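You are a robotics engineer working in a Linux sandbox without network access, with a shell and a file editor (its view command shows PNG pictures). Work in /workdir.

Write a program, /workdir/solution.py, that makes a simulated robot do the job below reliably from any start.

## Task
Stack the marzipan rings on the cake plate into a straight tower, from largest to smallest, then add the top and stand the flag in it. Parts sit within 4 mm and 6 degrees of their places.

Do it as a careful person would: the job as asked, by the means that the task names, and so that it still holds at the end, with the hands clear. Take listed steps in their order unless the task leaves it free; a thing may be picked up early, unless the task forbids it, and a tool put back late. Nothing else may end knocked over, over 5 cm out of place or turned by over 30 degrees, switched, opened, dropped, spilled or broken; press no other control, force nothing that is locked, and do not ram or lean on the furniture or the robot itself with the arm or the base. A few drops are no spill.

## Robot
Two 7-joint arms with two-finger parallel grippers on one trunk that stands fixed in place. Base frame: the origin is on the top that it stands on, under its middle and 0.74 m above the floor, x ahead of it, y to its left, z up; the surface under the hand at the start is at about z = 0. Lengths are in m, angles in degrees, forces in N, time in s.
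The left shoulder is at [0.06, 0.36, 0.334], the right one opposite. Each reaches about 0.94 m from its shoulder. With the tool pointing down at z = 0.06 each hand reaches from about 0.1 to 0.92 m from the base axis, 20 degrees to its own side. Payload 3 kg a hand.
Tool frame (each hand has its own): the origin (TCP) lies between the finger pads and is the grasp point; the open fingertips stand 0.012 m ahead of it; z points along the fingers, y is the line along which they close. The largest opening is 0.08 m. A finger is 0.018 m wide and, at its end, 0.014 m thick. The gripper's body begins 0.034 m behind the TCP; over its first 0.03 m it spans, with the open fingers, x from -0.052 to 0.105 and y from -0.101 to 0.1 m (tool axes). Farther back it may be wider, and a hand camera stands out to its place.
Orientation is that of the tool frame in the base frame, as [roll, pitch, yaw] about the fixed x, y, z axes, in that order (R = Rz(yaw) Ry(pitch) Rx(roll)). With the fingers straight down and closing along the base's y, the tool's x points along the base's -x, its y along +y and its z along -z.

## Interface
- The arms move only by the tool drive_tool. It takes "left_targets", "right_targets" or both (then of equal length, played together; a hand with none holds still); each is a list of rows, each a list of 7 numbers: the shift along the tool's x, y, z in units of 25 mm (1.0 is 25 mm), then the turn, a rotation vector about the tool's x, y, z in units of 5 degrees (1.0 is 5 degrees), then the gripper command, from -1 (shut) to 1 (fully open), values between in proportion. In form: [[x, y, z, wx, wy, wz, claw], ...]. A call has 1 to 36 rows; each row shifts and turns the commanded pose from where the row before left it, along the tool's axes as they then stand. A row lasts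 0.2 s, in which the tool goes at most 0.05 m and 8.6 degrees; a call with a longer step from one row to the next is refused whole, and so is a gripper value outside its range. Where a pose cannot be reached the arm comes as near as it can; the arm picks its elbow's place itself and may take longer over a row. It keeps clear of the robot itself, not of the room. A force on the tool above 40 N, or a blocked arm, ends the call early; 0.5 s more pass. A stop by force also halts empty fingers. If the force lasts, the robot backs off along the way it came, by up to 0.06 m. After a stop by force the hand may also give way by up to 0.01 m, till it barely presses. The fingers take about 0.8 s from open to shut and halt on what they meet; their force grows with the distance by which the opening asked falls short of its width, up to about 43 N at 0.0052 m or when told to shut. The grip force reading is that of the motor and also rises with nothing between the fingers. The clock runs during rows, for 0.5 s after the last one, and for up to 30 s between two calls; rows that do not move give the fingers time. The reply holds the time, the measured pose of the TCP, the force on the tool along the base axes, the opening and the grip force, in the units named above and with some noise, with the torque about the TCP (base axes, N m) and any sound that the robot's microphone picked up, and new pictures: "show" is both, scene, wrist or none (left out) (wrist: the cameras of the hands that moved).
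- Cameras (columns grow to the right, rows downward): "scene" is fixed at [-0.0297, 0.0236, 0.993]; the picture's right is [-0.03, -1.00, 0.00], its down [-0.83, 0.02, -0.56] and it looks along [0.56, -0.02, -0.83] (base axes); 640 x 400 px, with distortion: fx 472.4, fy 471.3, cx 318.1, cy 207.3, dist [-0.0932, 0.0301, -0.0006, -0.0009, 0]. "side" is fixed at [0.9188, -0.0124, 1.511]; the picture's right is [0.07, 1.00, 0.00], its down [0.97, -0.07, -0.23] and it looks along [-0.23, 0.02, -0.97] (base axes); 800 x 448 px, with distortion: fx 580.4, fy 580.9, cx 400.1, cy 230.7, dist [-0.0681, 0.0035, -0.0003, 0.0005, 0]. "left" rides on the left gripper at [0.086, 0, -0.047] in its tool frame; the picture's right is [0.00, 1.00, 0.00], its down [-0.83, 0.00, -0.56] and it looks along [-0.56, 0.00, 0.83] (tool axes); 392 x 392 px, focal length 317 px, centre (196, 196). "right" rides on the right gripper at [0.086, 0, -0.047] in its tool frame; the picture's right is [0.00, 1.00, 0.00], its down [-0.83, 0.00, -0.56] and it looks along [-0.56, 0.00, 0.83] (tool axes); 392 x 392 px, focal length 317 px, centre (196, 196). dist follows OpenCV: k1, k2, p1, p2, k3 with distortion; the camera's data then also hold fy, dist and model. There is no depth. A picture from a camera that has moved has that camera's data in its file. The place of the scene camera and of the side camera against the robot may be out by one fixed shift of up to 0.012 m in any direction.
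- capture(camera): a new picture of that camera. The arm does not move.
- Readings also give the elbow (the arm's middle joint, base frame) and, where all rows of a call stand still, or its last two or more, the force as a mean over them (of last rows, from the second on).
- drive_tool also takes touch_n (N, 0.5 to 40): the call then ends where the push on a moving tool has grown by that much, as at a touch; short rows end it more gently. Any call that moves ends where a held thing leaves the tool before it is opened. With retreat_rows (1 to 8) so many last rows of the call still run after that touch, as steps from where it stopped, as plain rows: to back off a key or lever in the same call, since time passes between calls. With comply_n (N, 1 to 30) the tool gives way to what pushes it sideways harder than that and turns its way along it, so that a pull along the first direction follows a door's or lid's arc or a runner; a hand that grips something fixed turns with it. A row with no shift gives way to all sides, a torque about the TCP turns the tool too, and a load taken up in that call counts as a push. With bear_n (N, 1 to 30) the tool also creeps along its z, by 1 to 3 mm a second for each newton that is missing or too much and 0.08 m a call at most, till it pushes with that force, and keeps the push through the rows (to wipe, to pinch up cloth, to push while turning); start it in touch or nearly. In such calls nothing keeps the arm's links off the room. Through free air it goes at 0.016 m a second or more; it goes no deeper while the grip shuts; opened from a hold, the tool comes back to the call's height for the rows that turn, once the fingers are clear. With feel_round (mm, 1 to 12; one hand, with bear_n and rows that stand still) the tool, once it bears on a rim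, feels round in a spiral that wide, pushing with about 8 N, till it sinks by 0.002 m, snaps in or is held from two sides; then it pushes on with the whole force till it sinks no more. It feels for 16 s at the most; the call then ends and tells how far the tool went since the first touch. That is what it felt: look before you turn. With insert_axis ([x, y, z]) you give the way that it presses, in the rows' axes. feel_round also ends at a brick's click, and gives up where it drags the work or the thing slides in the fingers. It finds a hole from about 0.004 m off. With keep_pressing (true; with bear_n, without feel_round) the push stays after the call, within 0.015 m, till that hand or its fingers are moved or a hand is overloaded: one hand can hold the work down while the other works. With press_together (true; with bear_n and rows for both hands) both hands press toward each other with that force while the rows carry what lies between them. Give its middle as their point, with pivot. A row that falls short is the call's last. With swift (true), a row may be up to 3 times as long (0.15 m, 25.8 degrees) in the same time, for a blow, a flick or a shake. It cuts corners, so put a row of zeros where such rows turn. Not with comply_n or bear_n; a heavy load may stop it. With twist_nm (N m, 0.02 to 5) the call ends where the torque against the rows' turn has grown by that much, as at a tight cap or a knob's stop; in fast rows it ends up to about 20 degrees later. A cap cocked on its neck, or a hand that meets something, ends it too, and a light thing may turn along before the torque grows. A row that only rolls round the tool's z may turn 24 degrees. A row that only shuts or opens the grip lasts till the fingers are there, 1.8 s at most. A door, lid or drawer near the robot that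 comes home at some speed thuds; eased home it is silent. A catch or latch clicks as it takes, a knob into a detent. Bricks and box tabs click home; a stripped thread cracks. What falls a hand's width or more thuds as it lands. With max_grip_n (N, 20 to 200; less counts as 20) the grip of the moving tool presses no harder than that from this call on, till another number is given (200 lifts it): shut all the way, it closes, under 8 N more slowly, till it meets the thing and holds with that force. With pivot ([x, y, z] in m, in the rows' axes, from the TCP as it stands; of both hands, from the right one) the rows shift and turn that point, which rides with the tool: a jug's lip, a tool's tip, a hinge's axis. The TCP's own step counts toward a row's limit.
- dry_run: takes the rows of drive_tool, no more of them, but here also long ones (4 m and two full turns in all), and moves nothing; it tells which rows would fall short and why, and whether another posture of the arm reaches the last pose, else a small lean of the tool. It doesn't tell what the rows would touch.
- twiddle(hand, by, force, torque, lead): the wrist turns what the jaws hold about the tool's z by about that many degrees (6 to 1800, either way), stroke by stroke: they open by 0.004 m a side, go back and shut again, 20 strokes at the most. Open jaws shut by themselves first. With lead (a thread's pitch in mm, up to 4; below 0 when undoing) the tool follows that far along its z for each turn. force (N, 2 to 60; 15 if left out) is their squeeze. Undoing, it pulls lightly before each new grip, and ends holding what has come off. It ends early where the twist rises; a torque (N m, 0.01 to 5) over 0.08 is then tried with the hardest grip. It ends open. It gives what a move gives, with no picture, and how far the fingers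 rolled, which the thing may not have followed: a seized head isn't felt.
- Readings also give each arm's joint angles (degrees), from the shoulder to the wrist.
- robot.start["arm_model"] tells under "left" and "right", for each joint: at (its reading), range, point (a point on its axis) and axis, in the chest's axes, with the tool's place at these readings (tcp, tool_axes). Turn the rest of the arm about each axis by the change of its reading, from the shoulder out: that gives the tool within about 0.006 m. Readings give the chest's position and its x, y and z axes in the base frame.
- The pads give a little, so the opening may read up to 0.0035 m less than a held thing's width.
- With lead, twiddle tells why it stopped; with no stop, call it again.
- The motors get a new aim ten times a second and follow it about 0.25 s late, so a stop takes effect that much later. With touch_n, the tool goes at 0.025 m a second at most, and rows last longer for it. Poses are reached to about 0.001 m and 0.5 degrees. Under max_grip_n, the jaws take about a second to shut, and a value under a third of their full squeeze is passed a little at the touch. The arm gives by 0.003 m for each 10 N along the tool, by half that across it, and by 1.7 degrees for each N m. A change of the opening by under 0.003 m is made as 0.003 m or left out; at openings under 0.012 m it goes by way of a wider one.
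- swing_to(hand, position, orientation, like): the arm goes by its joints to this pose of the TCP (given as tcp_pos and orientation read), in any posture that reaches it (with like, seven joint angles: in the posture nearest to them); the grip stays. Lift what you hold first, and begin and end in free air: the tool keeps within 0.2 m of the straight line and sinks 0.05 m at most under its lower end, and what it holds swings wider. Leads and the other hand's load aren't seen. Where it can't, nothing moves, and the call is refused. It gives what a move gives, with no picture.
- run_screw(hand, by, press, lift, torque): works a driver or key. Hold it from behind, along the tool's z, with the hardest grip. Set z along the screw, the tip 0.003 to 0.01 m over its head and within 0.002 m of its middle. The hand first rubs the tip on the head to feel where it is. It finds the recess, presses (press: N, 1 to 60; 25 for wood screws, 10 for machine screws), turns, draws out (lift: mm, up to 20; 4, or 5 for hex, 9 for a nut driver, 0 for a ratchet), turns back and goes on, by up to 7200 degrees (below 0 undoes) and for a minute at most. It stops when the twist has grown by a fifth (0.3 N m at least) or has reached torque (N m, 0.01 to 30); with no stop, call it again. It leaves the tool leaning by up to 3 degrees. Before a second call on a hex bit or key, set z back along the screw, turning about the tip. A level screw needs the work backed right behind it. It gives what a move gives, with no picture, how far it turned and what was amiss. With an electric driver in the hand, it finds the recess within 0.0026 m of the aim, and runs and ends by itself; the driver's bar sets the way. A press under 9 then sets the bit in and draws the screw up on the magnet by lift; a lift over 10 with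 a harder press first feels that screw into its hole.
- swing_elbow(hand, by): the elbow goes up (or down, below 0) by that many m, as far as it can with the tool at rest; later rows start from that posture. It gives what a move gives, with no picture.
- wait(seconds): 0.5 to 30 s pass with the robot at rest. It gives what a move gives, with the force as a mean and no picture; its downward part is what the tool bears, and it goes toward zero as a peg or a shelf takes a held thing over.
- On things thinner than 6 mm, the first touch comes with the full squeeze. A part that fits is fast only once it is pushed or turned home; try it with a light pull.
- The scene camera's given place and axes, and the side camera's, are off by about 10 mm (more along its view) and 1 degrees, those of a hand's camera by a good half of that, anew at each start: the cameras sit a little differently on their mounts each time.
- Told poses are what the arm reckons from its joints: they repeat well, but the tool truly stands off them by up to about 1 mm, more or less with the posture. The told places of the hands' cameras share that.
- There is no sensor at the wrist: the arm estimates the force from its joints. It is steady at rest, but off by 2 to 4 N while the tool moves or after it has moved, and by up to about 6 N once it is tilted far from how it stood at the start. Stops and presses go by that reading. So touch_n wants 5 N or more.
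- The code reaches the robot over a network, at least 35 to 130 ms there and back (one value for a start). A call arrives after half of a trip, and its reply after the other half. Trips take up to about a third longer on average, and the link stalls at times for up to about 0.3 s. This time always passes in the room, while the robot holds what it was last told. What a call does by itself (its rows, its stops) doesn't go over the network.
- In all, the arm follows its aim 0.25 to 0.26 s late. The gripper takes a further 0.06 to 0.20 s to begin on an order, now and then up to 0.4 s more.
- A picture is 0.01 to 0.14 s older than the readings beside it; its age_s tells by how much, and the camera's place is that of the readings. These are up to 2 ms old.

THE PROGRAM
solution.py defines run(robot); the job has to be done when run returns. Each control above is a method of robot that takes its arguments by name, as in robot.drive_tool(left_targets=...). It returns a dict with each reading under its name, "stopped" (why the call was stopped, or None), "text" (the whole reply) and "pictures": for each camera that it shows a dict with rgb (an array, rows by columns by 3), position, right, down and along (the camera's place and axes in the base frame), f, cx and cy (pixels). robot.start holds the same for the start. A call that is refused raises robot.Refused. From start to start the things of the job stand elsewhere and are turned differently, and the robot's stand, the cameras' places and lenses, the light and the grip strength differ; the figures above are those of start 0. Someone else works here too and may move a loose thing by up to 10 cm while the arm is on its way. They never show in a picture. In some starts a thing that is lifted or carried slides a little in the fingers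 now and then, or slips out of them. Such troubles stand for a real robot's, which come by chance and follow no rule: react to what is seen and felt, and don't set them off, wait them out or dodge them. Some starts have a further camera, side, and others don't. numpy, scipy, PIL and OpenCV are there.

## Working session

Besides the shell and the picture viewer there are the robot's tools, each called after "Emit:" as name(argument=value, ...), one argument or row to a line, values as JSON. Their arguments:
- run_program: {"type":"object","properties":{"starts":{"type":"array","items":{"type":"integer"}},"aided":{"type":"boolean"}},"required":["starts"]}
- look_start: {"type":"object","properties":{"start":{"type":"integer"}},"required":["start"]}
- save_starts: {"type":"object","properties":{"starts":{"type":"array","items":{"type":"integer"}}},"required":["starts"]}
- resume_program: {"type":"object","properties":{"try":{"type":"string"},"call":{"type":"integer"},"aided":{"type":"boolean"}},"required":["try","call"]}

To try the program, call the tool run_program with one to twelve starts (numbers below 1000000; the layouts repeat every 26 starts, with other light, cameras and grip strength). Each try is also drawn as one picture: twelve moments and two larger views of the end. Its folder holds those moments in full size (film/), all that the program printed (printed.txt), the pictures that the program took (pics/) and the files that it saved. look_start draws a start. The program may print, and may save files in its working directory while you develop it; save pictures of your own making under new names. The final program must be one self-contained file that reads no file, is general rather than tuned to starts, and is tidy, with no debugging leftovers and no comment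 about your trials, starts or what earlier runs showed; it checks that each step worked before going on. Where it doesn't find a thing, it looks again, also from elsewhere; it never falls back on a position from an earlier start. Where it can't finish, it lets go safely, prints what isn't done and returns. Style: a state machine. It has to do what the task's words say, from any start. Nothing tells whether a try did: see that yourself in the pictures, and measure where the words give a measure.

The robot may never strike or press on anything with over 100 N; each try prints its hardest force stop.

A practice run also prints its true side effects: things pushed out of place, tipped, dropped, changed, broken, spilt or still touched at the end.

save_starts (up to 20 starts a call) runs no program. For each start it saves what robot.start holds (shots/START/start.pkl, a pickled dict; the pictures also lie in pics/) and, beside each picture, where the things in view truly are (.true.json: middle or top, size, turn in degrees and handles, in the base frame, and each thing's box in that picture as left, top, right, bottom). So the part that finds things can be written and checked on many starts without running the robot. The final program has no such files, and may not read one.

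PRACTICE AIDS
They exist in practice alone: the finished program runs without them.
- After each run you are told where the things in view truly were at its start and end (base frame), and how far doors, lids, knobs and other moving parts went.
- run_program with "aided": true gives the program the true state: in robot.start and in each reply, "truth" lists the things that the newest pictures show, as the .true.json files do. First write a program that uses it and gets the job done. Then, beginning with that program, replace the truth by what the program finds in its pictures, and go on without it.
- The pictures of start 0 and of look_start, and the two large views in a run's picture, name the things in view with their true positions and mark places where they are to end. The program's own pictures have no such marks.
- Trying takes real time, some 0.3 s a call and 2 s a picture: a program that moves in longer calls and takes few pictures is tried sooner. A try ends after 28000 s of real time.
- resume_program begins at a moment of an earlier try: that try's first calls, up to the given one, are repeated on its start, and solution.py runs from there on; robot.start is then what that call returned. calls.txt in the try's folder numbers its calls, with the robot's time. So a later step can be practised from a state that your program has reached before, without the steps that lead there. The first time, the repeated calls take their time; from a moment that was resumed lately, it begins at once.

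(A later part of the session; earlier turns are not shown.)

```bash
cd /workdir && for r in 103 104; do echo == $r; grep -n "TEST HEM" runs/043_start$r/dev.txt; sed -n '/TEST HEM/,$p' runs/043_start$r/dev.txt | cut -c1-220; done
```

```text
== 103
155:TEST HEM top
TEST HEM top
top: there is no room to take it
   [155] t=378.3 cpu=0.5 inspect/look/use/travel top l 15 p=[0.6612, 0.4604, 0.3332] o=[179.9, -0.1, -179.9] F=[1.0, -0.5, 1.0] gap=0.08 0.1 q=[24, 13, -37, 105, 8, 65, -15] 
   [156] t=381.9 cpu=0.1 inspect/look/travel top r 14 p=[0.6288, -0.0377, 0.2001] o=[-179.5, 0.0, -100.4] F=[0.3, 1.6, -0.4] gap=0.08 0.0 q=[20, 26, 11, 102, -7, 51, -46] 
   [157] t=383.8 cpu=0.3 inspect/travel top r 5 p=[0.6334, 0.0035, 0.1574] o=[179.9, -1.5, -99.8] F=[-0.5, 1.1, 1.0] gap=0.0418 0.1 q=[23, 35, 11, 95, -9, 52, -42] 
   [158] t=386.8 cpu=0.1 grasp/take top r 11 p=[0.6339, 0.0027, 0.1125] o=[-179.7, -0.7, -100.3] F=[-0.4, 0.4, 2.2] gap=0.032 0.2 q=[24, 39, 10, 96, -10, 46, -41] 
   [159] t=388.8 cpu=0.0 grasp/take top r 3 p=[0.6338, 0.0028, 0.1125] o=[-179.7, -0.7, -100.3] F=[-0.4, 0.3, 2.4] gap=0.0124 17.1 q=[24, 39, 10, 96, -10, 46, -41] 
   [160] t=390.5 cpu=0.0 grasp top r 5 p=[0.6339, 0.0032, 0.148] o=[-179.7, -0.7, -100.3] F=[-0.2, 1.9, -0.3] gap=0.0124 15.9 q=[23, 36, 11, 96, -9, 50, -42]  held true [-81.8  72.1 122.6] tilt 0 est [ 0.  0. 49.] MOVED 
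   [161] t=396.0 cpu=0.4 hold_flag/travel top r 22 p=[0.6629, -0.4601, 0.3332] o=[-179.8, -1.0, -99.7] F=[-0.8, 2.2, -1.0] gap=0.0124 16.6 q=[-8, 11, -2, 104, -1, 65, -89]  held true [-538.2  178.3  299.2] tilt 0 est [ 0
   [162] t=399.5 cpu=0.3 inspect/look/travel top l 13 p=[0.5693, 0.115, 0.136] o=[179.8, 0.3, 110.1] F=[1.1, 0.0, -0.2] gap=0.08 0.0 q=[40, 20, -14, 124, 8, 36, -50] 
   [163] t=401.5 cpu=0.3 inspect/travel top l 5 p=[0.5773, 0.095, 0.0713] o=[179.9, 0.3, 110.1] F=[0.5, -1.5, 1.6] gap=0.0558 0.1 q=[38, 30, -11, 120, 11, 30, -50] 
   [164] t=404.7 cpu=0.2 grasp/take top l 12 p=[0.577, 0.0952, 0.026] o=[179.9, -0.4, 110.1] F=[1.1, -0.5, 1.0] gap=0.0558 0.0 q=[39, 36, -11, 118, 13, 27, -52] 
   [165] t=406.8 cpu=0.1 grasp/take top l 3 p=[0.5771, 0.0952, 0.0261] o=[179.8, -0.4, 110.1] F=[1.4, -0.4, 1.0] gap=0.0384 11.9 q=[39, 36, -11, 118, 13, 27, -52] 
   [166] t=408.4 cpu=0.0 grasp top l 5 p=[0.5766, 0.0958, 0.061] o=[179.8, -0.4, 110.1] F=[0.8, -0.2, 0.5] gap=0.0384 12.0 q=[40, 32, -12, 120, 12, 30, -50]  held true [-0.9  0.1  2. ] tilt 0 est [-0.   0.   1.2]
   [167] t=413.0 cpu=0.5 carry/travel top l 17 p=[0.4646, -0.0532, 0.2635] o=[-179.8, -0.1, 109.6] F=[0.3, 0.7, -0.1] gap=0.0384 11.9 q=[51, 10, -6, 117, 1, 54, -26]  held true [-0.9  0.1  2.5] tilt 1 est [-0.   0.   1.2
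   [168] t=414.9 cpu=0.1 set_down/lower top l 6 p=[0.4642, -0.0524, 0.2177] o=[180.0, 0.4, 109.7] F=[1.5, -0.3, 1.7] gap=0.0384 12.1 q=[54, 13, -9, 120, 3, 47, -27]  held true [-0.8  0.6  1.7] tilt 1 est [-0.   0.   1.1]
   [169] t=416.4 cpu=0.0 set_down/lower/shift_load top l 4 p=[0.4643, -0.0522, 0.2084] o=[180.0, 0.4, 109.7] F=[0.2, -0.5, 1.0] gap=0.0384 11.7 q=[54, 14, -9, 120, 3, 46, -27]  held true [-1.   0.4  2.4] tilt 1 est [-0.1
   [170] t=418.0 cpu=0.0 release/let_go top l 3 p=[0.4642, -0.0522, 0.2083] o=[180.0, 0.4, 109.7] F=[0.2, -0.5, 1.3] gap=0.0514 0.0 q=[54, 14, -9, 120, 3, 46, -27] 
   [171] t=419.6 cpu=0.0 release/let_go top l 5 p=[0.4642, -0.052, 0.2431] o=[179.9, 0.4, 109.7] F=[1.1, 0.0, -0.9] gap=0.0514 0.0 q=[54, 11, -8, 119, 2, 50, -26] 
   [172] t=421.6 cpu=0.1 verify/look/travel top l 6 p=[0.4517, -0.0201, 0.3342] o=[179.9, 0.4, 109.7] F=[1.7, -0.4, 1.0] gap=0.08 0.1 q=[52, -1, -8, 119, 0, 61, -26] 
top: in place, 0.4 mm and 0.0 degrees off
   [173] t=424.6 cpu=0.6 survey/look/travel flag l 9 p=[0.3693, 0.0422, 0.2624] o=[179.8, 17.8, 135.0] F=[1.2, -2.4, 1.0] gap=0.08 0.1 q=[49, -19, -4, 156, -4, 25, 4] 
   [174] t=428.1 cpu=0.1 survey/look/travel flag l 14 p=[0.4984, 0.0773, 0.2624] o=[179.9, 18.1, 75.0] F=[-1.2, -1.5, 1.1] gap=0.08 0.2 q=[60, -1, -31, 132, 24, 47, -92] 
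   [175] t=431.6 cpu=0.1 survey/look/travel flag l 14 p=[0.5932, -0.0167, 0.2622] o=[179.6, 18.0, 15.4] F=[2.8, -0.3, 0.2] gap=0.08 0.0 q=[52, 32, -27, 86, 26, 80, -145] 
   [176] t=439.4 cpu=1.6 resume_flag/rest_hands/use/travel flag l 28 p=[0.6621, 0.459, 0.3359] o=[179.9, 0.0, 179.7] F=[0.2, -1.8, 0.7] gap=0.08 0.1 q=[50, 24, -67, 103, 23, 69, -25] 
   [177] t=442.1 cpu=0.0 resume_flag/rest_hands/use flag l swing_to p=[0.6598, 0.4601, 0.334] o=[179.8, 0.1, -179.9] F=[0.4, -1.0, 0.4] gap=0.08 0.1 q=[-6, 10, -4, 105, 1, 65, -10] 
   [178] t=448.7 cpu=0.6 carry/travel flag r 27 p=[0.464, -0.053, 0.3521] o=[179.8, 0.3, -99.8] F=[0.5, 1.0, 2.7] gap=0.0124 16.3 q=[14, -8, 23, 124, 4, 63, -46]  held true [-16.5   2.7  55.2] tilt 4 est [ 0.  0. 49.]
   [179] t=450.5 cpu=0.2 set_down/lower flag r 5 p=[0.4651, -0.053, 0.3289] o=[-179.9, 7.3, -99.7] F=[-1.2, 2.2, 0.2] gap=0.0124 15.9 q=[14, -10, 21, 131, 11, 54, -51]  held true [-15.9   3.1  55.4] tilt 3 est [ 6.3  0. 
   [180] t=452.0 cpu=0.1 set_down/lower flag r 4 p=[0.4644, -0.0547, 0.3384] o=[179.9, 2.3, -99.8] F=[-0.3, 1.4, 0.6] gap=0.0124 16.1 q=[14, -9, 22, 127, 6, 59, -48]  held true [-16.1   3.5  56.1] tilt 2 est [ 2.   0.  5
   [181] t=453.6 cpu=0.1 set_down/lower flag r 4 p=[0.4648, -0.0534, 0.3291] o=[-179.7, 7.6, -99.7] F=[0.2, -0.4, 1.4] gap=0.0124 15.9 q=[14, -10, 21, 131, 11, 53, -52]  held true [-16.    3.1  55.7] tilt 3 est [ 6.2  0.
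   [182] t=455.1 cpu=0.1 set_down/lower/shift_load flag r 9 p=[0.4651, -0.0531, 0.324] o=[-179.7, 7.6, -99.7] F=[-0.4, 0.8, 2.6] gap=0.0124 16.1 q=[14, -10, 21, 131, 11, 52, -52] stopped in row 4 (right hand): the force 
flag: it met something on the way down
   [183] t=456.7 cpu=0.0 back_off flag r 5 p=[0.465, -0.0537, 0.3534] o=[-179.7, 7.6, -99.7] F=[0.2, 1.2, 0.0] gap=0.0124 16.4 q=[14, -11, 20, 129, 11, 57, -52]  held true [-16.4   3.3  55. ] tilt 3 est [ 6.2  0.  44.7]
   [184] t=459.6 cpu=0.1 back_off/travel flag r 11 p=[0.4644, -0.053, 0.3539] o=[-179.8, 7.5, -50.1] F=[0.9, 2.6, -0.8] gap=0.0124 15.8 q=[18, -8, 16, 124, 11, 64, -101]  held true [-16.3   3.3  55.5] tilt 3 est [ 6.2  0
   [185] t=461.1 cpu=0.0 carry/travel flag r 4 p=[0.4647, -0.0545, 0.3479] o=[-179.8, 7.5, -50.1] F=[-0.3, 2.3, 0.4] gap=0.0124 15.8 q=[18, -8, 16, 125, 11, 64, -101]  held true [-17.    3.2  54.6] tilt 3 est [ 6.2  0.  
   [186] t=462.7 cpu=0.3 set_down/lower flag r 4 p=[0.4657, -0.0533, 0.3374] o=[-179.9, 5.1, -49.7] F=[-1.4, 0.2, 2.2] gap=0.0124 16.3 q=[18, -7, 17, 125, 8, 62, -99]  held true [-16.2   2.8  55.1] tilt 1 est [ 4.1  0.3 
   [187] t=465.3 cpu=0.1 set_down/lower/shift_load flag r 9 p=[0.4667, -0.054, 0.3037] o=[-179.9, 5.1, -49.7] F=[0.0, 0.5, 0.6] gap=0.0124 15.6 q=[18, -5, 17, 128, 8, 57, -99]  held true [-16.    3.   55.3] tilt 1 est [ 
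   [189] t=466.9 cpu=0.1 release/let_go flag r 3 p=[0.4667, -0.054, 0.3038] o=[-179.9, 5.1, -49.7] F=[0.1, 0.5, 0.6] gap=0.0252 0.0 q=[18, -5, 17, 128, 8, 57, -99]  MOVED flag [ 0.451 -0.04   0.25 ]->[ 0.447 -0.037  0.24
   [190] t=468.6 cpu=0.0 release/let_go flag r 5 p=[0.4679, -0.0563, 0.3384] o=[-179.9, 5.1, -49.7] F=[-1.3, 1.0, -0.5] gap=0.0252 0.0 q=[18, -7, 16, 125, 8, 62, -100] 
   [191] t=470.5 cpu=0.1 verify/look/travel flag r 6 p=[0.5027, -0.0957, 0.4124] o=[179.8, 0.0, -49.6] F=[-0.8, 2.3, -0.2] gap=0.0798 0.1 q=[16, -8, 14, 116, 2, 72, -101] 
   [192] t=474.1 cpu=0.2 verify/look/travel flag r 14 p=[0.4306, -0.0959, 0.4107] o=[-180.0, 0.0, -130.1] F=[0.4, 1.5, 0.1] gap=0.0798 0.0 q=[10, -20, 22, 127, 8, 72, -21] 
flag: in place, 1.0 mm and 4.5 degrees off
   [193] t=477.6 cpu=0.3 finish/rest_hands/use/travel flag r 13 p=[0.6612, -0.4592, 0.3342] o=[179.9, 0.2, 180.0] F=[1.1, 3.4, -0.4] gap=0.0798 0.1 q=[-11, 10, 2, 105, 0, 64, -9] 
The tower is complete.
left mount [-1.   4.8  3.8] [ 0.09  0.73 -0.45 -0.03 -0.01  0.05 -0.04 -0.04  0.15]
right mount [-0.6  4.5  4. ] [-0.5   0.08 -0.24 -0.06 -0.03  0.09 -0.04 -0.05  0.11]
== 104
160:TEST HEM top
TEST HEM top
top: there is no room to take it
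   [160] t=393.7 cpu=0.5 inspect/look/use/travel top l 14 p=[0.6591, 0.4604, 0.333] o=[-179.8, -0.3, -179.7] F=[0.6, -2.2, -0.1] gap=0.0797 0.0 q=[-8, 10, -2, 105, 0, 65, -10] 
   [161] t=397.2 cpu=0.1 inspect/look/travel top r 14 p=[0.6303, 0.005, 0.2021] o=[-180.0, 0.2, -100.4] F=[0.5, 0.6, 0.3] gap=0.0801 0.1 q=[31, 30, 2, 96, -1, 54, -46] 
   [162] t=399.2 cpu=0.3 inspect/travel top r 5 p=[0.6346, 0.0453, 0.1578] o=[179.9, -1.1, -100.1] F=[0.7, 0.4, 1.0] gap=0.032 0.0 q=[34, 38, 2, 88, -2, 54, -43] 
   [163] t=402.3 cpu=0.1 grasp/take top r 12 p=[0.6349, 0.0449, 0.1122] o=[-179.5, -1.0, -100.1] F=[-0.4, 1.0, 0.4] gap=0.032 0.0 q=[35, 42, 0, 89, -2, 49, -44] 
   [164] t=404.3 cpu=0.0 grasp/take top r 3 p=[0.6349, 0.0449, 0.1122] o=[-179.5, -1.0, -100.1] F=[-0.4, 0.9, 0.4] gap=0.0124 17.0 q=[35, 42, 0, 89, -2, 49, -44] 
   [165] t=405.9 cpu=0.0 grasp top r 5 p=[0.6345, 0.0448, 0.1475] o=[-179.5, -1.0, -100.1] F=[-0.3, 1.5, -0.8] gap=0.0124 16.8 q=[35, 39, 0, 89, -2, 52, -44]  held true [105.9 -41.  125.7] tilt 0 est [-0. -0. 49.] MOVED 
   [166] t=411.8 cpu=0.5 hold_flag/travel top r 24 p=[0.6614, -0.4605, 0.3317] o=[-179.8, -0.8, -100.0] F=[0.3, 1.1, 0.8] gap=0.0122 15.8 q=[3, 11, -13, 105, 2, 64, -91]  held true [-389.    73.4  302. ] tilt 0 est [-0. 
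   [167] t=416.3 cpu=0.4 inspect/look/travel top l 18 p=[0.6632, -0.0487, 0.1327] o=[180.0, -0.2, 69.8] F=[0.4, -1.8, 0.7] gap=0.0797 0.0 q=[18, 47, 21, 80, -19, 56, -66] 
   [168] t=418.3 cpu=0.4 inspect/travel top l 5 p=[0.6587, -0.0609, 0.0725] o=[-179.9, 8.1, 69.8] F=[0.6, -1.2, 1.8] gap=0.0558 0.1 q=[15, 54, 24, 81, -15, 48, -70] 
   [169] t=419.6 cpu=0.2 grasp/take top l swing_elbow p=[0.6586, -0.0613, 0.0725] o=[-179.9, 8.1, 69.8] F=[-0.4, -1.0, -0.9] gap=0.0558 0.0 q=[22, 52, 15, 81, -5, 46, -75] 
   [170] t=422.5 cpu=0.0 grasp/take top l 12 p=[0.6561, -0.0681, 0.0264] o=[179.7, 8.2, 70.3] F=[0.5, 0.0, 0.4] gap=0.0558 0.1 q=[23, 57, 14, 79, -6, 43, -74] 
   [171] t=424.5 cpu=0.0 grasp/take top l 3 p=[0.6562, -0.068, 0.0265] o=[179.7, 8.2, 70.3] F=[0.5, 0.1, 0.5] gap=0.0388 7.8 q=[23, 57, 14, 79, -6, 43, -74] 
   [172] t=426.1 cpu=0.0 grasp top l 5 p=[0.6566, -0.0679, 0.0613] o=[179.7, 8.2, 70.3] F=[-0.5, -0.8, -0.9] gap=0.0388 7.7 q=[23, 53, 15, 81, -6, 45, -74]  held true [-0.9 -0.2  2.5] tilt 0 est [-0.5  0.   2.5]
   [173] t=429.8 cpu=0.2 carry/travel top l 15 p=[0.4643, -0.0078, 0.263] o=[-179.9, 8.0, 70.4] F=[2.9, -1.4, -2.2] gap=0.0388 8.0 q=[16, 4, 25, 126, 8, 48, -74]  held true [-0.9  0.1  2.2] tilt 1 est [-0.5  0.   2.5]
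   [174] t=431.7 cpu=0.1 set_down/lower top l 6 p=[0.4648, -0.0056, 0.2183] o=[-179.9, 8.0, 70.4] F=[0.9, -0.2, 1.0] gap=0.0388 8.8 q=[16, 8, 25, 129, 6, 42, -74]  held true [-0.9  0.7  2.5] tilt 1 est [-0.6  0.   1.3]
   [175] t=433.1 cpu=0.0 set_down/lower/shift_load top l 4 p=[0.4646, -0.006, 0.2077] o=[-179.9, 8.0, 70.4] F=[1.2, -1.5, 1.5] gap=0.0388 8.0 q=[16, 9, 25, 129, 6, 40, -74]  held true [-0.8 -0.2  2.8] tilt 0 est [-0.6  0
   [176] t=434.5 cpu=0.0 release/let_go top l 3 p=[0.4645, -0.0061, 0.2076] o=[-180.0, 7.5, 70.4] F=[1.7, -0.9, 1.4] gap=0.0517 0.1 q=[16, 9, 24, 129, 5, 40, -73] 
   [177] t=436.1 cpu=0.0 release/let_go top l 5 p=[0.4661, -0.0018, 0.2425] o=[-180.0, 7.5, 70.4] F=[0.6, -1.1, -1.1] gap=0.0517 0.2 q=[16, 5, 25, 128, 7, 45, -74] 
   [178] t=437.9 cpu=0.1 verify/look/travel top l 6 p=[0.4765, 0.0257, 0.3344] o=[179.9, 0.5, 70.3] F=[1.4, -1.3, -2.2] gap=0.0797 0.0 q=[15, -3, 24, 121, 2, 61, -72] 
top: in place, 0.3 mm and 0.0 degrees off
   [179] t=441.5 cpu=0.2 survey/look/travel flag l 14 p=[0.3711, 0.0887, 0.2618] o=[179.8, 17.7, 135.0] F=[2.9, -1.2, 0.8] gap=0.0797 0.1 q=[17, -27, 27, 160, 26, 28, -23] 
   [180] t=445.0 cpu=0.1 survey/look/travel flag l 14 p=[0.4981, 0.1221, 0.2629] o=[179.9, 18.1, 74.9] F=[0.0, -0.6, -0.8] gap=0.0797 0.0 q=[20, -4, 4, 136, 25, 48, -98] 
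   [181] t=448.5 cpu=0.1 survey/look/travel flag l 14 p=[0.5921, 0.0269, 0.262] o=[-179.9, 18.1, 15.0] F=[-0.3, 1.1, -0.5] gap=0.0797 0.1 q=[21, 26, 9, 92, 9, 76, -139] 
   [182] t=456.3 cpu=1.7 resume_flag/rest_hands/use/travel flag l 28 p=[0.6597, 0.4602, 0.3338] o=[-179.9, 0.0, 179.9] F=[0.8, -1.2, -1.4] gap=0.0797 0.1 q=[9, 11, -19, 105, 4, 65, -12] 
   [183] t=463.3 cpu=0.6 carry/travel flag r 29 p=[0.4633, -0.0067, 0.3529] o=[-180.0, 0.2, -99.9] F=[0.5, 1.3, 0.8] gap=0.0122 16.4 q=[25, -3, 16, 119, 1, 64, -40]  held true [-17.2   3.3  56. ] tilt 4 est [-0. -0. 49.]
   [184] t=464.9 cpu=0.2 set_down/lower flag r 4 p=[0.4641, -0.0075, 0.3335] o=[179.7, 5.2, -99.9] F=[0.8, 0.0, 0.7] gap=0.0122 15.8 q=[25, -4, 15, 124, 6, 56, -43]  held true [-17.4   2.7  55.3] tilt 1 est [ 4.4 -0.1 49
   [185] t=466.4 cpu=0.1 set_down/lower flag r 4 p=[0.4646, -0.0069, 0.3286] o=[180.0, 7.0, -99.8] F=[0.5, 0.6, 0.4] gap=0.0122 16.3 q=[25, -4, 15, 126, 7, 54, -44]  held true [-17.2   2.7  55.1] tilt 3 est [ 5.8 -0.1 44
   [186] t=467.9 cpu=0.1 set_down/lower flag r 4 p=[0.4643, -0.0074, 0.3338] o=[179.8, 5.2, -99.9] F=[1.7, 0.2, 0.1] gap=0.0122 16.1 q=[25, -4, 15, 124, 6, 56, -43]  held true [-17.2   3.   55.6] tilt 1 est [ 4.4 -0.1 49
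   [187] t=469.6 cpu=0.2 set_down/lower/shift_load flag r 10 p=[0.4647, -0.0064, 0.3237] o=[179.8, 5.2, -99.9] F=[1.0, 1.0, 0.6] gap=0.0122 16.2 q=[25, -3, 15, 125, 5, 55, -43] stopped in row 5 (right hand): the force on
flag: it met something on the way down
   [188] t=471.2 cpu=0.0 back_off flag r 5 p=[0.4645, -0.0065, 0.3529] o=[179.8, 5.2, -99.9] F=[-0.3, 0.0, -0.7] gap=0.0122 16.7 q=[25, -5, 15, 122, 6, 59, -43]  held true [-17.4   3.2  54.7] tilt 1 est [ 5.7 -0.1 44.4]
   [189] t=474.1 cpu=0.1 back_off/travel flag r 11 p=[0.4649, -0.0069, 0.353] o=[179.9, 5.1, -50.2] F=[-0.6, 1.3, -0.3] gap=0.0122 15.9 q=[26, -3, 14, 118, 6, 64, -93]  held true [-17.5   3.4  54.8] tilt 1 est [ 5.7 -0.1
   [190] t=475.5 cpu=0.0 carry/travel flag r 4 p=[0.4641, -0.0065, 0.3476] o=[-180.0, 7.3, -50.1] F=[-0.3, 1.0, 1.3] gap=0.0122 16.3 q=[26, -2, 13, 119, 9, 64, -95]  held true [-17.5   3.3  54.3] tilt 3 est [ 5.7 -0.1 44
   [191] t=477.2 cpu=0.3 set_down/lower flag r 4 p=[0.465, -0.0072, 0.3371] o=[-179.8, 3.9, -50.2] F=[-0.1, 0.9, 1.1] gap=0.0122 15.9 q=[26, -2, 14, 120, 5, 62, -92]  held true [-17.5   3.4  54.4] tilt 0 est [ 3.4  0.2 5
   [192] t=479.8 cpu=0.2 set_down/lower/shift_load flag r 9 p=[0.465, -0.0055, 0.3033] o=[-179.9, 3.9, -50.2] F=[1.4, 0.5, 1.4] gap=0.0122 16.4 q=[26, 0, 14, 123, 5, 57, -92]  held true [-17.7   3.1  54.6] tilt 0 est [ 3
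   [194] t=480.9 cpu=0.1 centre_top/shift_load flag r 2 p=[0.4661, -0.0075, 0.3035] o=[-179.8, 3.9, -50.2] F=[0.8, 0.5, 0.9] gap=0.0122 16.5 q=[26, 0, 14, 123, 5, 57, -92]  held true [-17.8   3.3  54.8] tilt 0 est [ 3.4 
   [196] t=482.6 cpu=0.1 release/let_go flag r 3 p=[0.4661, -0.0074, 0.3035] o=[-179.8, 3.9, -50.2] F=[0.8, 0.4, 1.0] gap=0.0253 0.1 q=[26, 0, 14, 123, 5, 57, -92]  MOVED flag [0.45  0.007 0.25 ]->[0.447 0.009 0.248] til
   [197] t=484.2 cpu=0.0 release/let_go flag r 5 p=[0.4675, -0.0095, 0.3382] o=[-179.8, 3.9, -50.2] F=[0.1, 0.4, -0.4] gap=0.0253 0.0 q=[26, -2, 14, 120, 5, 62, -93] 
   [198] t=486.0 cpu=0.1 verify/look/travel flag r 6 p=[0.5033, -0.0487, 0.4128] o=[179.7, 0.5, -50.1] F=[0.2, 1.5, 0.2] gap=0.0796 0.1 q=[23, -4, 11, 110, 1, 73, -96] 
   [199] t=489.6 cpu=0.2 verify/look/travel flag r 14 p=[0.4301, -0.0503, 0.4122] o=[-179.7, 0.1, -130.1] F=[1.2, 2.0, 0.4] gap=0.0796 0.2 q=[20, -15, 18, 122, 4, 72, -14] 
flag: in place, 0.7 mm and 4.8 degrees off
   [200] t=493.3 cpu=0.3 finish/rest_hands/use/travel flag r 14 p=[0.6587, -0.4612, 0.3337] o=[179.9, -0.2, 180.0] F=[-0.1, 1.4, 0.1] gap=0.0796 0.0 q=[-4, 10, -6, 105, 1, 65, -10] 
The tower is complete.
left mount [ 7.2 -1.7  3.8] [-0.2   0.12 -0.13 -0.   -0.02  0.   -0.03  0.    0.04]
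right mount [-1.9 -2.3  5.3] [ 0.01  0.53  0.53 -0.07 -0.02  0.1   0.01 -0.08 -0.01]
```

```bash
cd /workdir && cat dev/tail_dev.py; tail -32 runs/043_start103/calls.txt | cut -c1-200
```

```text
import pickle as _pickle, time as _time, traceback as _tb, sys as _sys


_out = []
_print = print


def DEV(*a):
    _out.append(' '.join(map(str, a)))


def print(*a):
    DEV(*a)
    if 'in place' not in a[0]: _print(*a)


class _Rec:
    def __init__(self, robot):
        self.robot, self.start, self.Refused, self.log, self.job, self.n = robot, robot.start, robot.Refused, [], None, 0
        self.cpu = _time.process_time(); self.truth = {}

    def __getattr__(self, name):
        def call(**kw):
            f = _sys._getframe(1); stack = []
            while f: stack.append(f.f_code.co_name); f = f.f_back
            stack = [s for s in stack[::-1] if hasattr(Job, s) and s not in ('run',)]
            cpu = _time.process_time() - self.cpu
            rep = getattr(self.robot, name)(**kw); self.n += 1
            job = self.job; h = kw.get('hand') or kw.get('camera') or ('left' if 'left_targets' in kw else 'right'); hh = job.hand.name
            tag = '/'.join(stack) + ' ' + job.shape.name
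            snap = dict(bodies=[(b.shape.name, b.pos.copy(), b.axis.copy()) for b in job.bodies()], load=job.load and (job.load.shape.name, job.load.pos.copy(), job.load.axis.copy()), errors={x.name: x.camera.errors.copy() for x in job.hands}, n=self.n)
            self.log.append((tag, {**rep, 'snap': snap}))
            if h + '_tcp_pos' in rep:
                rows = kw.get(h + '_targets', [])
                extra = ''
                for o in rep.get('truth') or []:
                    nm = f"{o['size'][0] * 1000:.0f} mm ring" if o['name'] == 'marzipan ring' else o['name'].split()[-1]
                    c = np.array(o['centre'])
                    if nm == job.shape.name and job.load and hh + '_tcp_pos' in rep:
                        ax = Rotation.from_euler('xyz', rep[hh + '_orientation'], degrees=True).as_matrix()
                        extra += f" held true {np.round((c - rep[hh + '_tcp_pos']) @ ax * 1000, 1)} tilt {o.get('tilt')} est {np.round(job.load.middle * 1000, 1)}"
                    elif nm in self.truth and nm not in ('leaflet',) and np.linalg.norm(c - self.truth[nm]) > 0.0025:
                        extra += f" MOVED {nm} {self.truth[nm]}->{c} tilt {o.get('tilt')}"
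                    self.truth[nm] = c
                DEV(f"   [{self.n}] t={rep['time_s']} cpu={cpu:.1f} {tag} {h[0]} {name if name != 'drive_tool' else len(rows)} p={rep[h + '_tcp_pos']} o={rep[h + '_orientation']} F={rep[h + '_contact_force']} gap={rep[h + '_finger_gap']} {rep[h + '_grasp_force']} q={[round(q) for q in rep[h + '_joint angles']]} {(rep['stopped'] or '')[:110]}{extra}")
            self.cpu = _time.process_time()
            return rep
        return call


_make = Job


def run(robot):
    rec = _Rec(robot)
    rec.job = job = _make(rec)
    try:
        job.run()
    except Exception:
        _tb.print_exc(file=_sys.stdout)
    finally:
        for h in job.hands: DEV(h.name, 'mount', np.round(h.camera.errors[:3] * 1000, 1), np.round(np.degrees(h.camera.errors[3:]), 2))
        open('dev.txt', 'w').write('\n'.join(_out) + '\n')
        _pickle.dump((rec.start, rec.log), open('log.pkl', 'wb'))
162 399.5 s drive_tool
163 401.5 s drive_tool
164 404.7 s drive_tool
165 406.8 s drive_tool
166 408.4 s drive_tool
167 413.0 s drive_tool
168 414.9 s drive_tool
169 416.4 s drive_tool
170 418.0 s drive_tool
171 419.6 s drive_tool
172 421.6 s drive_tool
173 424.6 s drive_tool
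174 428.1 s drive_tool
175 431.6 s drive_tool
176 439.4 s drive_tool
177 442.1 s swing_to
178 448.7 s drive_tool
179 450.5 s drive_tool
180 452.0 s drive_tool
181 453.6 s drive_tool
182 455.1 s drive_tool
183 456.7 s drive_tool
184 459.6 s drive_tool
185 461.1 s drive_tool
186 462.7 s drive_tool
187 465.3 s drive_tool
188 465.4 s capture
189 466.9 s drive_tool
190 468.6 s drive_tool
191 470.5 s drive_tool
192 474.1 s drive_tool
193 477.6 s drive_tool
```

```bash
cd /workdir && grep -n "def match_held" -A32 dev/p2_vision.py; for r in 105 106; do grep -E "carry/travel flag|set_down/lower.* flag" runs/043_start$r/dev.txt | sed 's/.*\(o=\[[^]]*\]\).*held/\1 held/' ; done; ls runs/043_start103/pics | tail -14; cat dev/common.py
```

```text
322:def match_held(picture, load, pivot, others):
323-    """Fit the top or the flag, which may have slid or swung in the fingers since the grip."""
324-    body = load.carried(TOOL, picture.tool)
325-    belief = Belief((0.7 * MM, 0.7 * MM, 3 * MM), (0.7, 0.7, 1), pivot, picture.tool.axes)
326-    found = match([picture], body, belief, others, WIDE[1:])
327-    if body.shape is TOP and found.share > 0.75:
328-        return found
329-    guesses = [body.swung(np.radians(swing) * picture.tool.axes[:, 1], pivot)
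330-               for swing in sorted(range(-40, 41, 4), key=abs)]
331-    return best_match([picture], guesses, belief._replace(tilt=(0.7, 3, 1)), others, WIDE[1:])
332-
333-
334-class Imprint:
335-    """A ring's icing as seen when it is gripped, to follow it in the fingers.
336-
337-    A slide is six numbers: a shift and a rotation vector in the tool frame.
338-    """
339-
340-    SPREAD = np.array([5 * MM, 2 * MM, 5 * MM, 0.1, 0.2, 0.07])
341-    SLIDES = np.array(list(product(np.arange(-9, 10, 1.5) * MM, [0], np.arange(-3, 13, 1.5) * MM,
342-                                   np.arange(-3, 4) * 0.07, np.arange(-4, 5) * 0.09, [0])))
343-
344-    def __init__(self, picture, load):
345-        self.body, self.slide = load, np.zeros(6)
346-        body = load.carried(TOOL, picture.tool)
347-        rays = picture.rays(3)
348-        points, hit = body.struck(picture.pose.pos, rays.reshape(-1, 3))
349-        hit = (hit & picture.shows(points)).reshape(rays.shape[:2]).astype(np.uint8)
350-        inner = cv2.erode(hit, np.ones((5, 5))).ravel() > 0
351-        self.points = picture.tool.local(points[inner])
352-        self.looks = [self.sample(picture, image, self.slide, self.points)
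353-                      for image in self.images(picture)]
354-
o=[179.9, 0.0, 109.9] held true [18.8  6.6 48.8] tilt 0 est [ 0. -0. 49.]
o=[179.9, 0.0, 109.9] held true [18.4  6.6 48.7] tilt 0 est [-0.2  0.4 49.4]
o=[179.9, 0.0, 109.9] held true [18.2  6.1 49. ] tilt 0 est [ 0.   0.4 49.4]
o=[179.8, 0.0, -99.8] held true [-19.    3.6  48.6] tilt 0 est [ 0.  0. 49.]
o=[-179.9, -0.3, -99.8] held true [-18.9   3.3  48.2] tilt 0 est [-0.1  0.3 49.4]
o=[-179.9, -0.3, -99.8] held true [-19.6   3.3  48.6] tilt 0 est [-0.2  0.3 49.4]
218_right.json
218_right.png
219_right.json
219_right.png
223_right.json
223_right.png
224_right.json
224_right.png
226_right.json
226_right.png
229_right.json
229_right.png
230_right.json
230_right.png
import sys,pickle,time; sys.path.insert(0,'/workdir/dev')
from sheet import sheet
import glob
src=''.join(open(f).read() for f in sorted(glob.glob('/workdir/dev/p[0-9]_*.py')))
exec(compile(src,'sol','exec'))
np.set_printoptions(precision=2,suppress=True,linewidth=200)
def tool_of(r,h): return Pose(np.array(r[h+'_tcp_pos']),Rotation.from_euler('xyz',r[h+'_orientation'],degrees=True).as_matrix())
def posture_of(st,r,h):
    ro=R(); ro.start=st; H=Hand(ro,h); H.note(r); return H.posture
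def errors_of(snap,h,cam):
    if 'errors' in snap: return snap['errors'][h].copy()
    m=Pose(*snap['mounts'][h]); return np.r_[cam.told.local(m.pos),Rotation.from_matrix(cam.told.axes.T@m.axes).as_rotvec(),np.zeros(6)]
def load(run):
    st,log=pickle.load(open(f'/workdir/runs/{run}/log.pkl','rb'))
    cams={h:Camera(tool_of(st,h),st['pictures'][h]) for h in('left','right')}
    P=[]
    for tag,r in log:
        for h,s in r['pictures'].items():
            if h in cams and h+'_tcp_pos' in r:
                p=Picture(cams[h],s,posture_of(st,r,h),r[h+'_finger_gap']); p.tag=tag; p.hand=h; p.truth=r.get('truth'); P.append(p)
    return st,cams,P
def tbody(o):
    n=o['name']; c=np.array(o['centre'])
    sh=RINGS[round((.145-o['size'][0])/.01)] if n=='marzipan ring' else TOP if 'top' in n else PLATE if 'plate' in n else FLAG if 'flag' in n else None
    if sh is None: return None
    if sh is FLAG: c=c-.02*np.array([np.cos(np.radians(o['yaw'])),np.sin(np.radians(o['yaw'])),0])
    b=Body(sh,c-UP*sh.height/2); b.ttilt=o['tilt']; return b
def tbodies(T): return {b.shape:b for b in map(tbody,T) if b}
def draw(p,bodies,others=(),sc=2):
    im=cv2.resize(p.rgb[...,::-1].astype('u1'),None,fx=sc,fy=sc,interpolation=cv2.INTER_CUBIC)
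    for b in bodies:
        e=find_edges(p,b,[o for o in others if o is not b],1.5*MM); ok=e.found&(abs(edge_misses(p,b,e)[0])<2.2)
        for u,k in zip(p.project(b.frame.world(e.points))[0],ok):
            cv2.circle(im,tuple(int(a) for a in (u+.5)*sc*8-4),9,(0,255,0) if k else (255,0,255),-1,cv2.LINE_AA,3)
    return im
def mount(c): return np.r_[c.errors[:3]*1000,np.degrees(c.errors[3:])]

def use_mounts(cams):
    M=pickle.load(open('/workdir/v/mounts.pkl','rb'))
    for c in cams.values():
        k=tuple(np.round(c.told.pos,7))
        if k in M: c.mount=Pose(*M[k]); c.doubt=MM

import json,os
def load_pics(run):
    """pictures of a run without a log, from its pics folder"""
    s=int(run.split('start')[1]); d=f'/workdir/runs/{run}/pics'
    def shot(f):
        j=json.load(open(f[:-3]+'json')); j['rgb']=cv2.imread(f)[...,::-1]; return j
    st=pickle.load(open(f'/workdir/shots/{s}/start.pkl','rb')) if os.path.exists(f'/workdir/shots/{s}/start.pkl') else None
    cams={h:Camera(tool_of(st,h),st['pictures'][h]) for h in('left','right')}
    P=[]
    for f in sorted(glob.glob(d+'/*.png'),key=lambda f:int(os.path.basename(f).split('_')[0])):
        n,h=os.path.basename(f)[:-4].split('_')
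        if h in cams and int(n)>0:
            j=shot(f); c=cams[h]; ax=Camera.axes_of(j)@c.told.axes.T
            p=Picture(c,j,np.array(j['position'])-ax@c.told.pos,0.08); p.hand=h; p.n=int(n); P.append(p)
    return st,cams,P
def start_truth(s):
    T={}
    for f in glob.glob(f'/workdir/shots/{s}/pics/*.true.json'):
        d=json.load(open(f)); d=d if isinstance(d,list) else d.get('things',d)
        for o in d: T[(o['name'],round(o['size'][0],3))]=o
    return list(T.values())
class R: Refused=Exception
def new_job(st):
    r=R(); r.start=st; return Job(r)
def snaps(run):
    """pictures by call number, each with the camera mount and the beliefs of that moment"""
    st,log=pickle.load(open(f'/workdir/runs/{run}/log.pkl','rb'))
    out={}
    for k,(tag,r) in enumerate(log):
        for h,s in r['pictures'].items():
            if h in ('left','right') and h+'_tcp_pos' in r:
                cam=Camera(tool_of(st,h),st['pictures'][h]); nx=log[min(k+1,len(log)-1)][1]['snap']
                cam.errors=errors_of(nx,h,cam); cam.doubt=MM
                p=Picture(cam,s,posture_of(st,r,h),r[h+'_finger_gap']); p.tag=tag; p.hand=h; p.truth=r.get('truth')
                S={x.name:x for x in ORDER+[PLATE,HOLDER]}
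                p.before={S[n]:Body(S[n],a,b) for n,a,b in r['snap']['bodies']}
                p.after={S[n]:Body(S[n],a,b) for n,a,b in nx['bodies']}
                l=r['snap']['load']; p.load=l and Body(S[l[0]],l[1],l[2])
                out[r['snap']['n']]=p
    return out
def grid(ims,name,cols=3):
    ims=list(ims)
    while len(ims)%cols: ims.append(ims[0]*0)
    cv2.imwrite(f'/workdir/v/{name}.png',np.vstack([np.hstack(ims[i:i+cols]) for i in range(0,len(ims),cols)]))
def oval(pics,body,others):
    """level fit with an extra stretch: returns pos, mean radius error, ovality amplitude and direction"""
    b=match(pics,body,LEVEL,others,NARROW).body
    E=[find_edges(p,b,others,3.5*MM) for p in pics]
    def res(x):
        out=[]
        for p,e in zip(pics,E):
            q=e.points.copy(); a=np.arctan2(q[:,1],q[:,0]); r=np.hypot(q[:,0],q[:,1])
            q[:,:2]*=(1+(x[2]+x[3]*np.cos(2*a)+x[4]*np.sin(2*a))*MM/b.shape.radius)[:,None]
            px,_=p.project(b.pos+q+np.array([x[0],x[1],0])*MM)
            out.append(((px-e.pixels)*e.normals).sum(1)[e.found])
        return np.concatenate(out)
    r=least_squares(res,np.zeros(5),loss='cauchy',f_scale=.7); x=r.x
    return f'pos {np.round(b.pos[:2]*1000+x[:2],1)} dr {x[2]:.2f} oval {np.hypot(x[3],x[4]):.2f} short dir {(np.degrees(np.arctan2(x[4],x[3]))/2+90)%180:.0f} med {np.median(abs(r.fun)):.2f}'
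def board_yaw(st,log):
    for T in [st.get('truth')]+[r.get('truth') for _,r in log]:
        for o in T or []:
            if 'board' in o['name']: return o['yaw']-90
    return 0.
def job_at(st,log,p,after=True):
    job=new_job(st); B={k:b.copy() for k,b in (p.after if after else p.before).items()}
    job.plate,job.holder=B.pop(PLATE),B.pop(HOLDER); job.board=Pose(job.holder.pos,turn('z',board_yaw(st,log)))
    if FLAG in B: B[FLAG].side=job.board.axes[:,1]
    job.loose=B
    for s in ORDER[:-1]:
        if s in B and apart(B[s].pos,job.plate.pos)<.01 and abs(B[s].pos[2]-job.plate.pos[2]-PLATE_FLOOR-.017*len(job.tower))<.005: job.tower.append(B.pop(s))
        else: break
    job.sound=len(job.tower); job.loose=B; job.uncalibrated=[]; job.plate_found=True
    return job
```

```bash
cd /workdir && cat dev/p1_shapes.py
```

```text
"""Stack the marzipan rings on the cake plate, add the top and stand the flag in it.

Every part is round about an axis, so each is found by fitting its outline to the
pictures of the hand cameras.  The same fit calibrates those cameras, tells how a part
lies in the fingers and checks it once it is set down.  Lengths are in metres and
angles in degrees; a part's place is the middle of its underside.
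"""
from collections import Counter, namedtuple
from itertools import product

import cv2
import numpy as np
from scipy.ndimage import map_coordinates
from scipy.optimize import least_squares
from scipy.spatial.transform import Rotation

MM = 0.001
UP = np.array([0.0, 0.0, 1.0])


# ------------------------------------------------------------------ geometry

def unit(v):
    return v / np.maximum(np.linalg.norm(v, axis=-1, keepdims=True), 1e-12)


def turn(axis, degrees):
    return Rotation.from_euler(axis, degrees, degrees=True).as_matrix()


def rotation(vector):
    return Rotation.from_rotvec(vector).as_matrix()


def lean_vector(axis):
    """Rotation vector of the shortest turn from straight up to the axis."""
    hinge = np.array([-axis[1], axis[0], 0.0])
    return unit(hinge) * np.arctan2(np.linalg.norm(hinge), axis[2])


def angle_between(a, b):
    return float(np.degrees(np.arccos(np.clip(a @ b, -1, 1))))


def spokes(count):
    """Unit vectors spread evenly round the z axis."""
    angles = np.arange(count) * 2 * np.pi / count
    return np.stack([np.cos(angles), np.sin(angles), np.zeros(count)], axis=1)


def box_distance(points, low, high):
    """Distance of points from a box, below zero inside it."""
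    beyond = np.maximum(np.subtract(low, points), np.subtract(points, high))
    return np.linalg.norm(np.maximum(beyond, 0), axis=-1) + np.minimum(beyond.max(axis=-1), 0)


def box_corners(low, high):
    return np.array(list(product(*zip(low, high))))


def box_points(low, high, step):
    return np.array(list(product(*(np.linspace(a, b, int((b - a) / step) + 2)
                                   for a, b in zip(low, high)))))


def apart(a, b):
    """Level distance between two places."""
    return float(np.linalg.norm((a - b)[:2]))


class Pose(namedtuple("Pose", "pos axes")):
    """A place with three axes (the columns of a rotation matrix)."""

    def carried(self, start, end):
        """The pose after the motion that takes one pose to another."""
        return Pose(end.world(start.local(self.pos)), end.axes @ start.axes.T @ self.axes)

    def shifted(self, offset):
        return Pose(self.pos + offset, self.axes)

    def backed(self, distance):
        return self.shifted(-distance * self.axes[:, 2])

    def local(self, points):
        return (points - self.pos) @ self.axes

    def world(self, points):
        return self.pos + np.asarray(points) @ self.axes.T


TOOL = Pose(np.zeros(3), np.eye(3))


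# -------------------------------------------------------------------- shapes

# An outline is where the line of sight grazes a profile of (radius, height) corners,
# from outside (side 1) or inside (side -1).  The channel falls across it in the
# direction of `fall`.  With `facing`, it only counts where a surface with that normal
# faces the camera.  A `stark` one also shows against marzipan behind it.
Outline = namedtuple("Outline", "profile side channel fall facing stark",
                     defaults=(1, None, False))
# A probe tells a shape roughly from above: the channel is high on one circle at this
# height and low on the others.
Probe = namedtuple("Probe", "channel height high lows")


def profile(*corners):
    return np.array(corners, dtype=float) * MM


class Shape:
    def __init__(self, name, outer, outlines, probe, inner=None):
        self.name, self.outlines, self.probe = name, outlines, probe
        self.radius, self.height = outer.max(axis=0)
        self.levels = np.linspace(0, self.height, int(self.height / (4 * MM)) + 2)
        self.outer = np.interp(self.levels, outer[:, 1], outer[:, 0])
        self.inner = (np.zeros_like(self.levels) if inner is None
                      else np.interp(self.levels, inner[:, 1], inner[:, 0]))
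        self.surface = np.concatenate([
            spokes(int(radius / MM) + 4) * radius + UP * z
            for radii in (self.outer, self.inner) for radius, z in zip(radii, self.levels)
            if radius > 0])


WALL = 18 * MM
RING_OUTSIDE = profile((6.3, 0), (8.9, 1.1), (8.8, 11.6), (6.5, 15.7), (2, 17))
RING_INSIDE = profile((-5, 0), (-7.6, 1.1), (-8.4, 5.8), (-8.1, 11.6), (-5.9, 15.7), (-2, 17))


def ring_shape(diameter):
    middle = (diameter - WALL) / 2
    outer, inner = RING_OUTSIDE + [middle, 0], RING_INSIDE + [middle, 0]
    return Shape(f"{diameter / MM:.0f} mm ring", outer,
                 [Outline(outer, 1, "crust"), Outline(inner, -1, "crust", -1, (-1, 0)),
                  Outline(inner, -1, "crust", -1, (1, 0), True)],
                 Probe("crust", 8 * MM, middle, (middle + 17 * MM, max(middle - 15 * MM, 0))),
                 inner)


RINGS = [ring_shape(diameter * MM) for diameter in range(145, 50, -10)]

TOP_BODY = profile((19.4, 0), (20.9, 2), (20.8, 16), (16.9, 22), (11, 25.3), (4.5, 27.5))
TOP = Shape("top", TOP_BODY,
            [Outline(TOP_BODY[:3], 1, "warmth", 1, (0.8, 0.6)),
             Outline(TOP_BODY[3:4], 1, "warmth", -1, (0.8, 0.6), True),
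             Outline(TOP_BODY[3:5], 1, "colour", 1, (-0.75, -0.66), True),
             Outline(TOP_BODY[5:], 1, "warmth", 1, (-1, 0), True)],
            Probe("warmth", 13 * MM, 14 * MM, (30 * MM,)))

PLATE_FLOOR = 11 * MM
PLATE = Shape("plate", profile((88, 0), (92, 14), (92, 18)),
              [Outline(profile((85.4, 17.5)), 1, "white")],
              Probe("red", 16 * MM, 80 * MM, (92 * MM,)),
              profile((1, 0), (1, 10), (79, 12), (86, 18)))

HOLDER_BODY = profile((13.8, 0), (13.8, 15))
HOLDER = Shape("flag holder", HOLDER_BODY, [Outline(HOLDER_BODY[1:], 1, "red")],
               Probe("green", 12 * MM, 8 * MM, (22 * MM,)))

POLE_RADIUS = 2 * MM
FLAG = Shape("flag", profile((2, 0), (2, 95), (6.15, 96), (6.15, 106)),
             [Outline(profile((6.15, 96)), 1, "brass", 1, (1, 0)),
              Outline(profile((2, 4.8)), 1, "straw", 1, (1, 0))], None)
CLOTH = np.array([(out, z) for out in range(6, 47, 4) for z in range(57, 90, 4)]) * MM


class Body:
    """A shape at a place.

    `side` points to the flag's cloth, or to where a ring has been gripped: that leaves
    its opposite side a little out of round.
    """

    def __init__(self, shape, pos, axis=UP, side=(0, 0, 0)):
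        self.shape, self.side = shape, np.array(side, dtype=float)
        self.pos, self.axis = np.array(pos, dtype=float), unit(np.array(axis, dtype=float))

    def copy(self):
        return Body(self.shape, self.pos, self.axis, self.side)

    def upright(self, pos):
        return Body(self.shape, pos, UP, self.side)

    def flipped(self):
        """The ring that has the same outline as this one and lies the other way up."""
        rise = RING_OUTSIDE[1:3, 1].sum()
        return Body(self.shape, self.pos + rise * self.axis, -self.axis, self.side)

    @property
    def frame(self):
        return Pose(self.pos, rotation(lean_vector(self.axis)))

    @property
    def middle(self):
        return self.pos + self.axis * self.shape.height / 2

    @property
    def tilt(self):
        return angle_between(self.axis, UP)

    def carried(self, start, end):
        """The body after the motion that takes one pose to another."""
        spin = end.axes @ start.axes.T
        return Body(self.shape, end.world(start.local(self.pos)), spin @ self.axis,
                    spin @ self.side)

    def swung(self, vector, height):
        """The body turned by a rotation vector about the point at this height on its axis."""
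        pivot = self.pos + height * self.axis
        return self.carried(Pose(pivot, np.eye(3)), Pose(pivot, rotation(vector)))

    @property
    def lowest(self):
        return self.pos[2] - self.shape.radius * np.sin(np.radians(self.tilt))

    def cloth_points(self, direction):
        out = unit(direction - (direction @ self.axis) * self.axis)
        return self.pos + CLOTH[:, :1] * out + CLOTH[:, 1:] * self.axis

    def points(self):
        points = self.frame.world(self.shape.surface)
        if self.shape is FLAG:
            return np.concatenate([points, self.cloth_points(self.side)])
        return points

    def covers(self, eye, points, margin):
        """Which lines of sight through the points meet the body, before or behind them."""
        frame, shape = self.frame, self.shape
        eye, rays = frame.local(eye), (points - eye) @ frame.axes
        rise = np.where(np.abs(rays[:, 2:]) > 1e-9, rays[:, 2:], 1e-9)
        reach = (shape.levels - eye[2]) / rise
        radii = np.hypot(eye[0] + reach * rays[:, :1], eye[1] + reach * rays[:, 1:2])
        hits = (((radii < shape.outer + margin) & (reach > 0)).any(axis=1)
                & (radii > shape.inner - margin).any(axis=1))
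        if shape is FLAG:
            cloth = frame.local(self.cloth_points(self.side)) - eye
            misses = np.linalg.norm(np.cross(unit(rays)[:, None], cloth), axis=-1)
            hits |= misses.min(axis=1) < margin + 3 * MM
        return hits

    def struck(self, eye, rays):
        """Where rays from above first meet the body, and which of them do."""
        frame, shape = self.frame, self.shape
        start, steps = frame.local(eye), rays @ frame.axes
        levels = np.arange(shape.height, 0, -0.2 * MM)
        reach = (levels - start[2]) / np.minimum(steps[:, 2:], -1e-3)
        radii = np.hypot(start[0] + reach * steps[:, :1], start[1] + reach * steps[:, 1:2])
        inside = ((radii < np.interp(levels, shape.levels, shape.outer))
                  & (radii > np.interp(levels, shape.levels, shape.inner)))
        first = reach[np.arange(len(rays)), inside.argmax(axis=1)]
        return eye + first[:, None] * rays, inside.any(axis=1)

    def outlines(self, eye):
        """Yield each outline seen from the eye with its points and their normals."""
        frame = self.frame
        local_eye = frame.local(eye)
        for outline in self.shape.outlines:
            corners = outline.profile
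            out = spokes(int(np.clip(corners[:, 0].max() / MM * 2.5, 28, 140)))
            sight = np.arctan2(corners[:, 0] - (out @ local_eye)[:, None],
                               local_eye[2] - corners[:, 1])
            grazed = np.argmax(outline.side * sight, axis=1)
            sight = sight[np.arange(len(out)), grazed, None]
            points = out * corners[grazed, :1] + UP * corners[grazed, 1:]
            normals = outline.fall * (out * np.cos(sight) + UP * np.sin(sight))
            keep = (out @ (self.side @ frame.axes) > -0.3) | (self.shape is FLAG)
            if outline.facing:
                surface = out * outline.facing[0] + UP * outline.facing[1]
                keep &= (unit(local_eye - points) * surface).sum(axis=1) > 0
            if outline.side < 0:
                keep &= ~self.covers(eye, frame.world(points + 0.8 * MM * normals), 0)
            yield outline, frame.world(points[keep]), normals[keep] @ frame.axes.T
        if self.shape is FLAG:
            across = unit(np.cross(self.axis, self.pos - eye))
            for normal in (across, -across):
                heights = np.arange(7, 88 if normal @ self.side < 0.1 else 50, 4) * MM
                yield (Outline(None, 1, "straw"),
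                       self.pos + heights[:, None] * self.axis + POLE_RADIUS * normal,
                       np.tile(normal, (len(heights), 1)))


def finger_boxes(gap):
    """Tip and root of the finger on the tool's +y side, as boxes in the tool frame."""
    return (([-9 * MM, gap / 2, -0.06], [9 * MM, gap / 2 + 14 * MM, 12 * MM]),
            ([-11 * MM, gap / 2 + 4 * MM, -0.06], [11 * MM, gap / 2 + 28 * MM, -12 * MM]))
```

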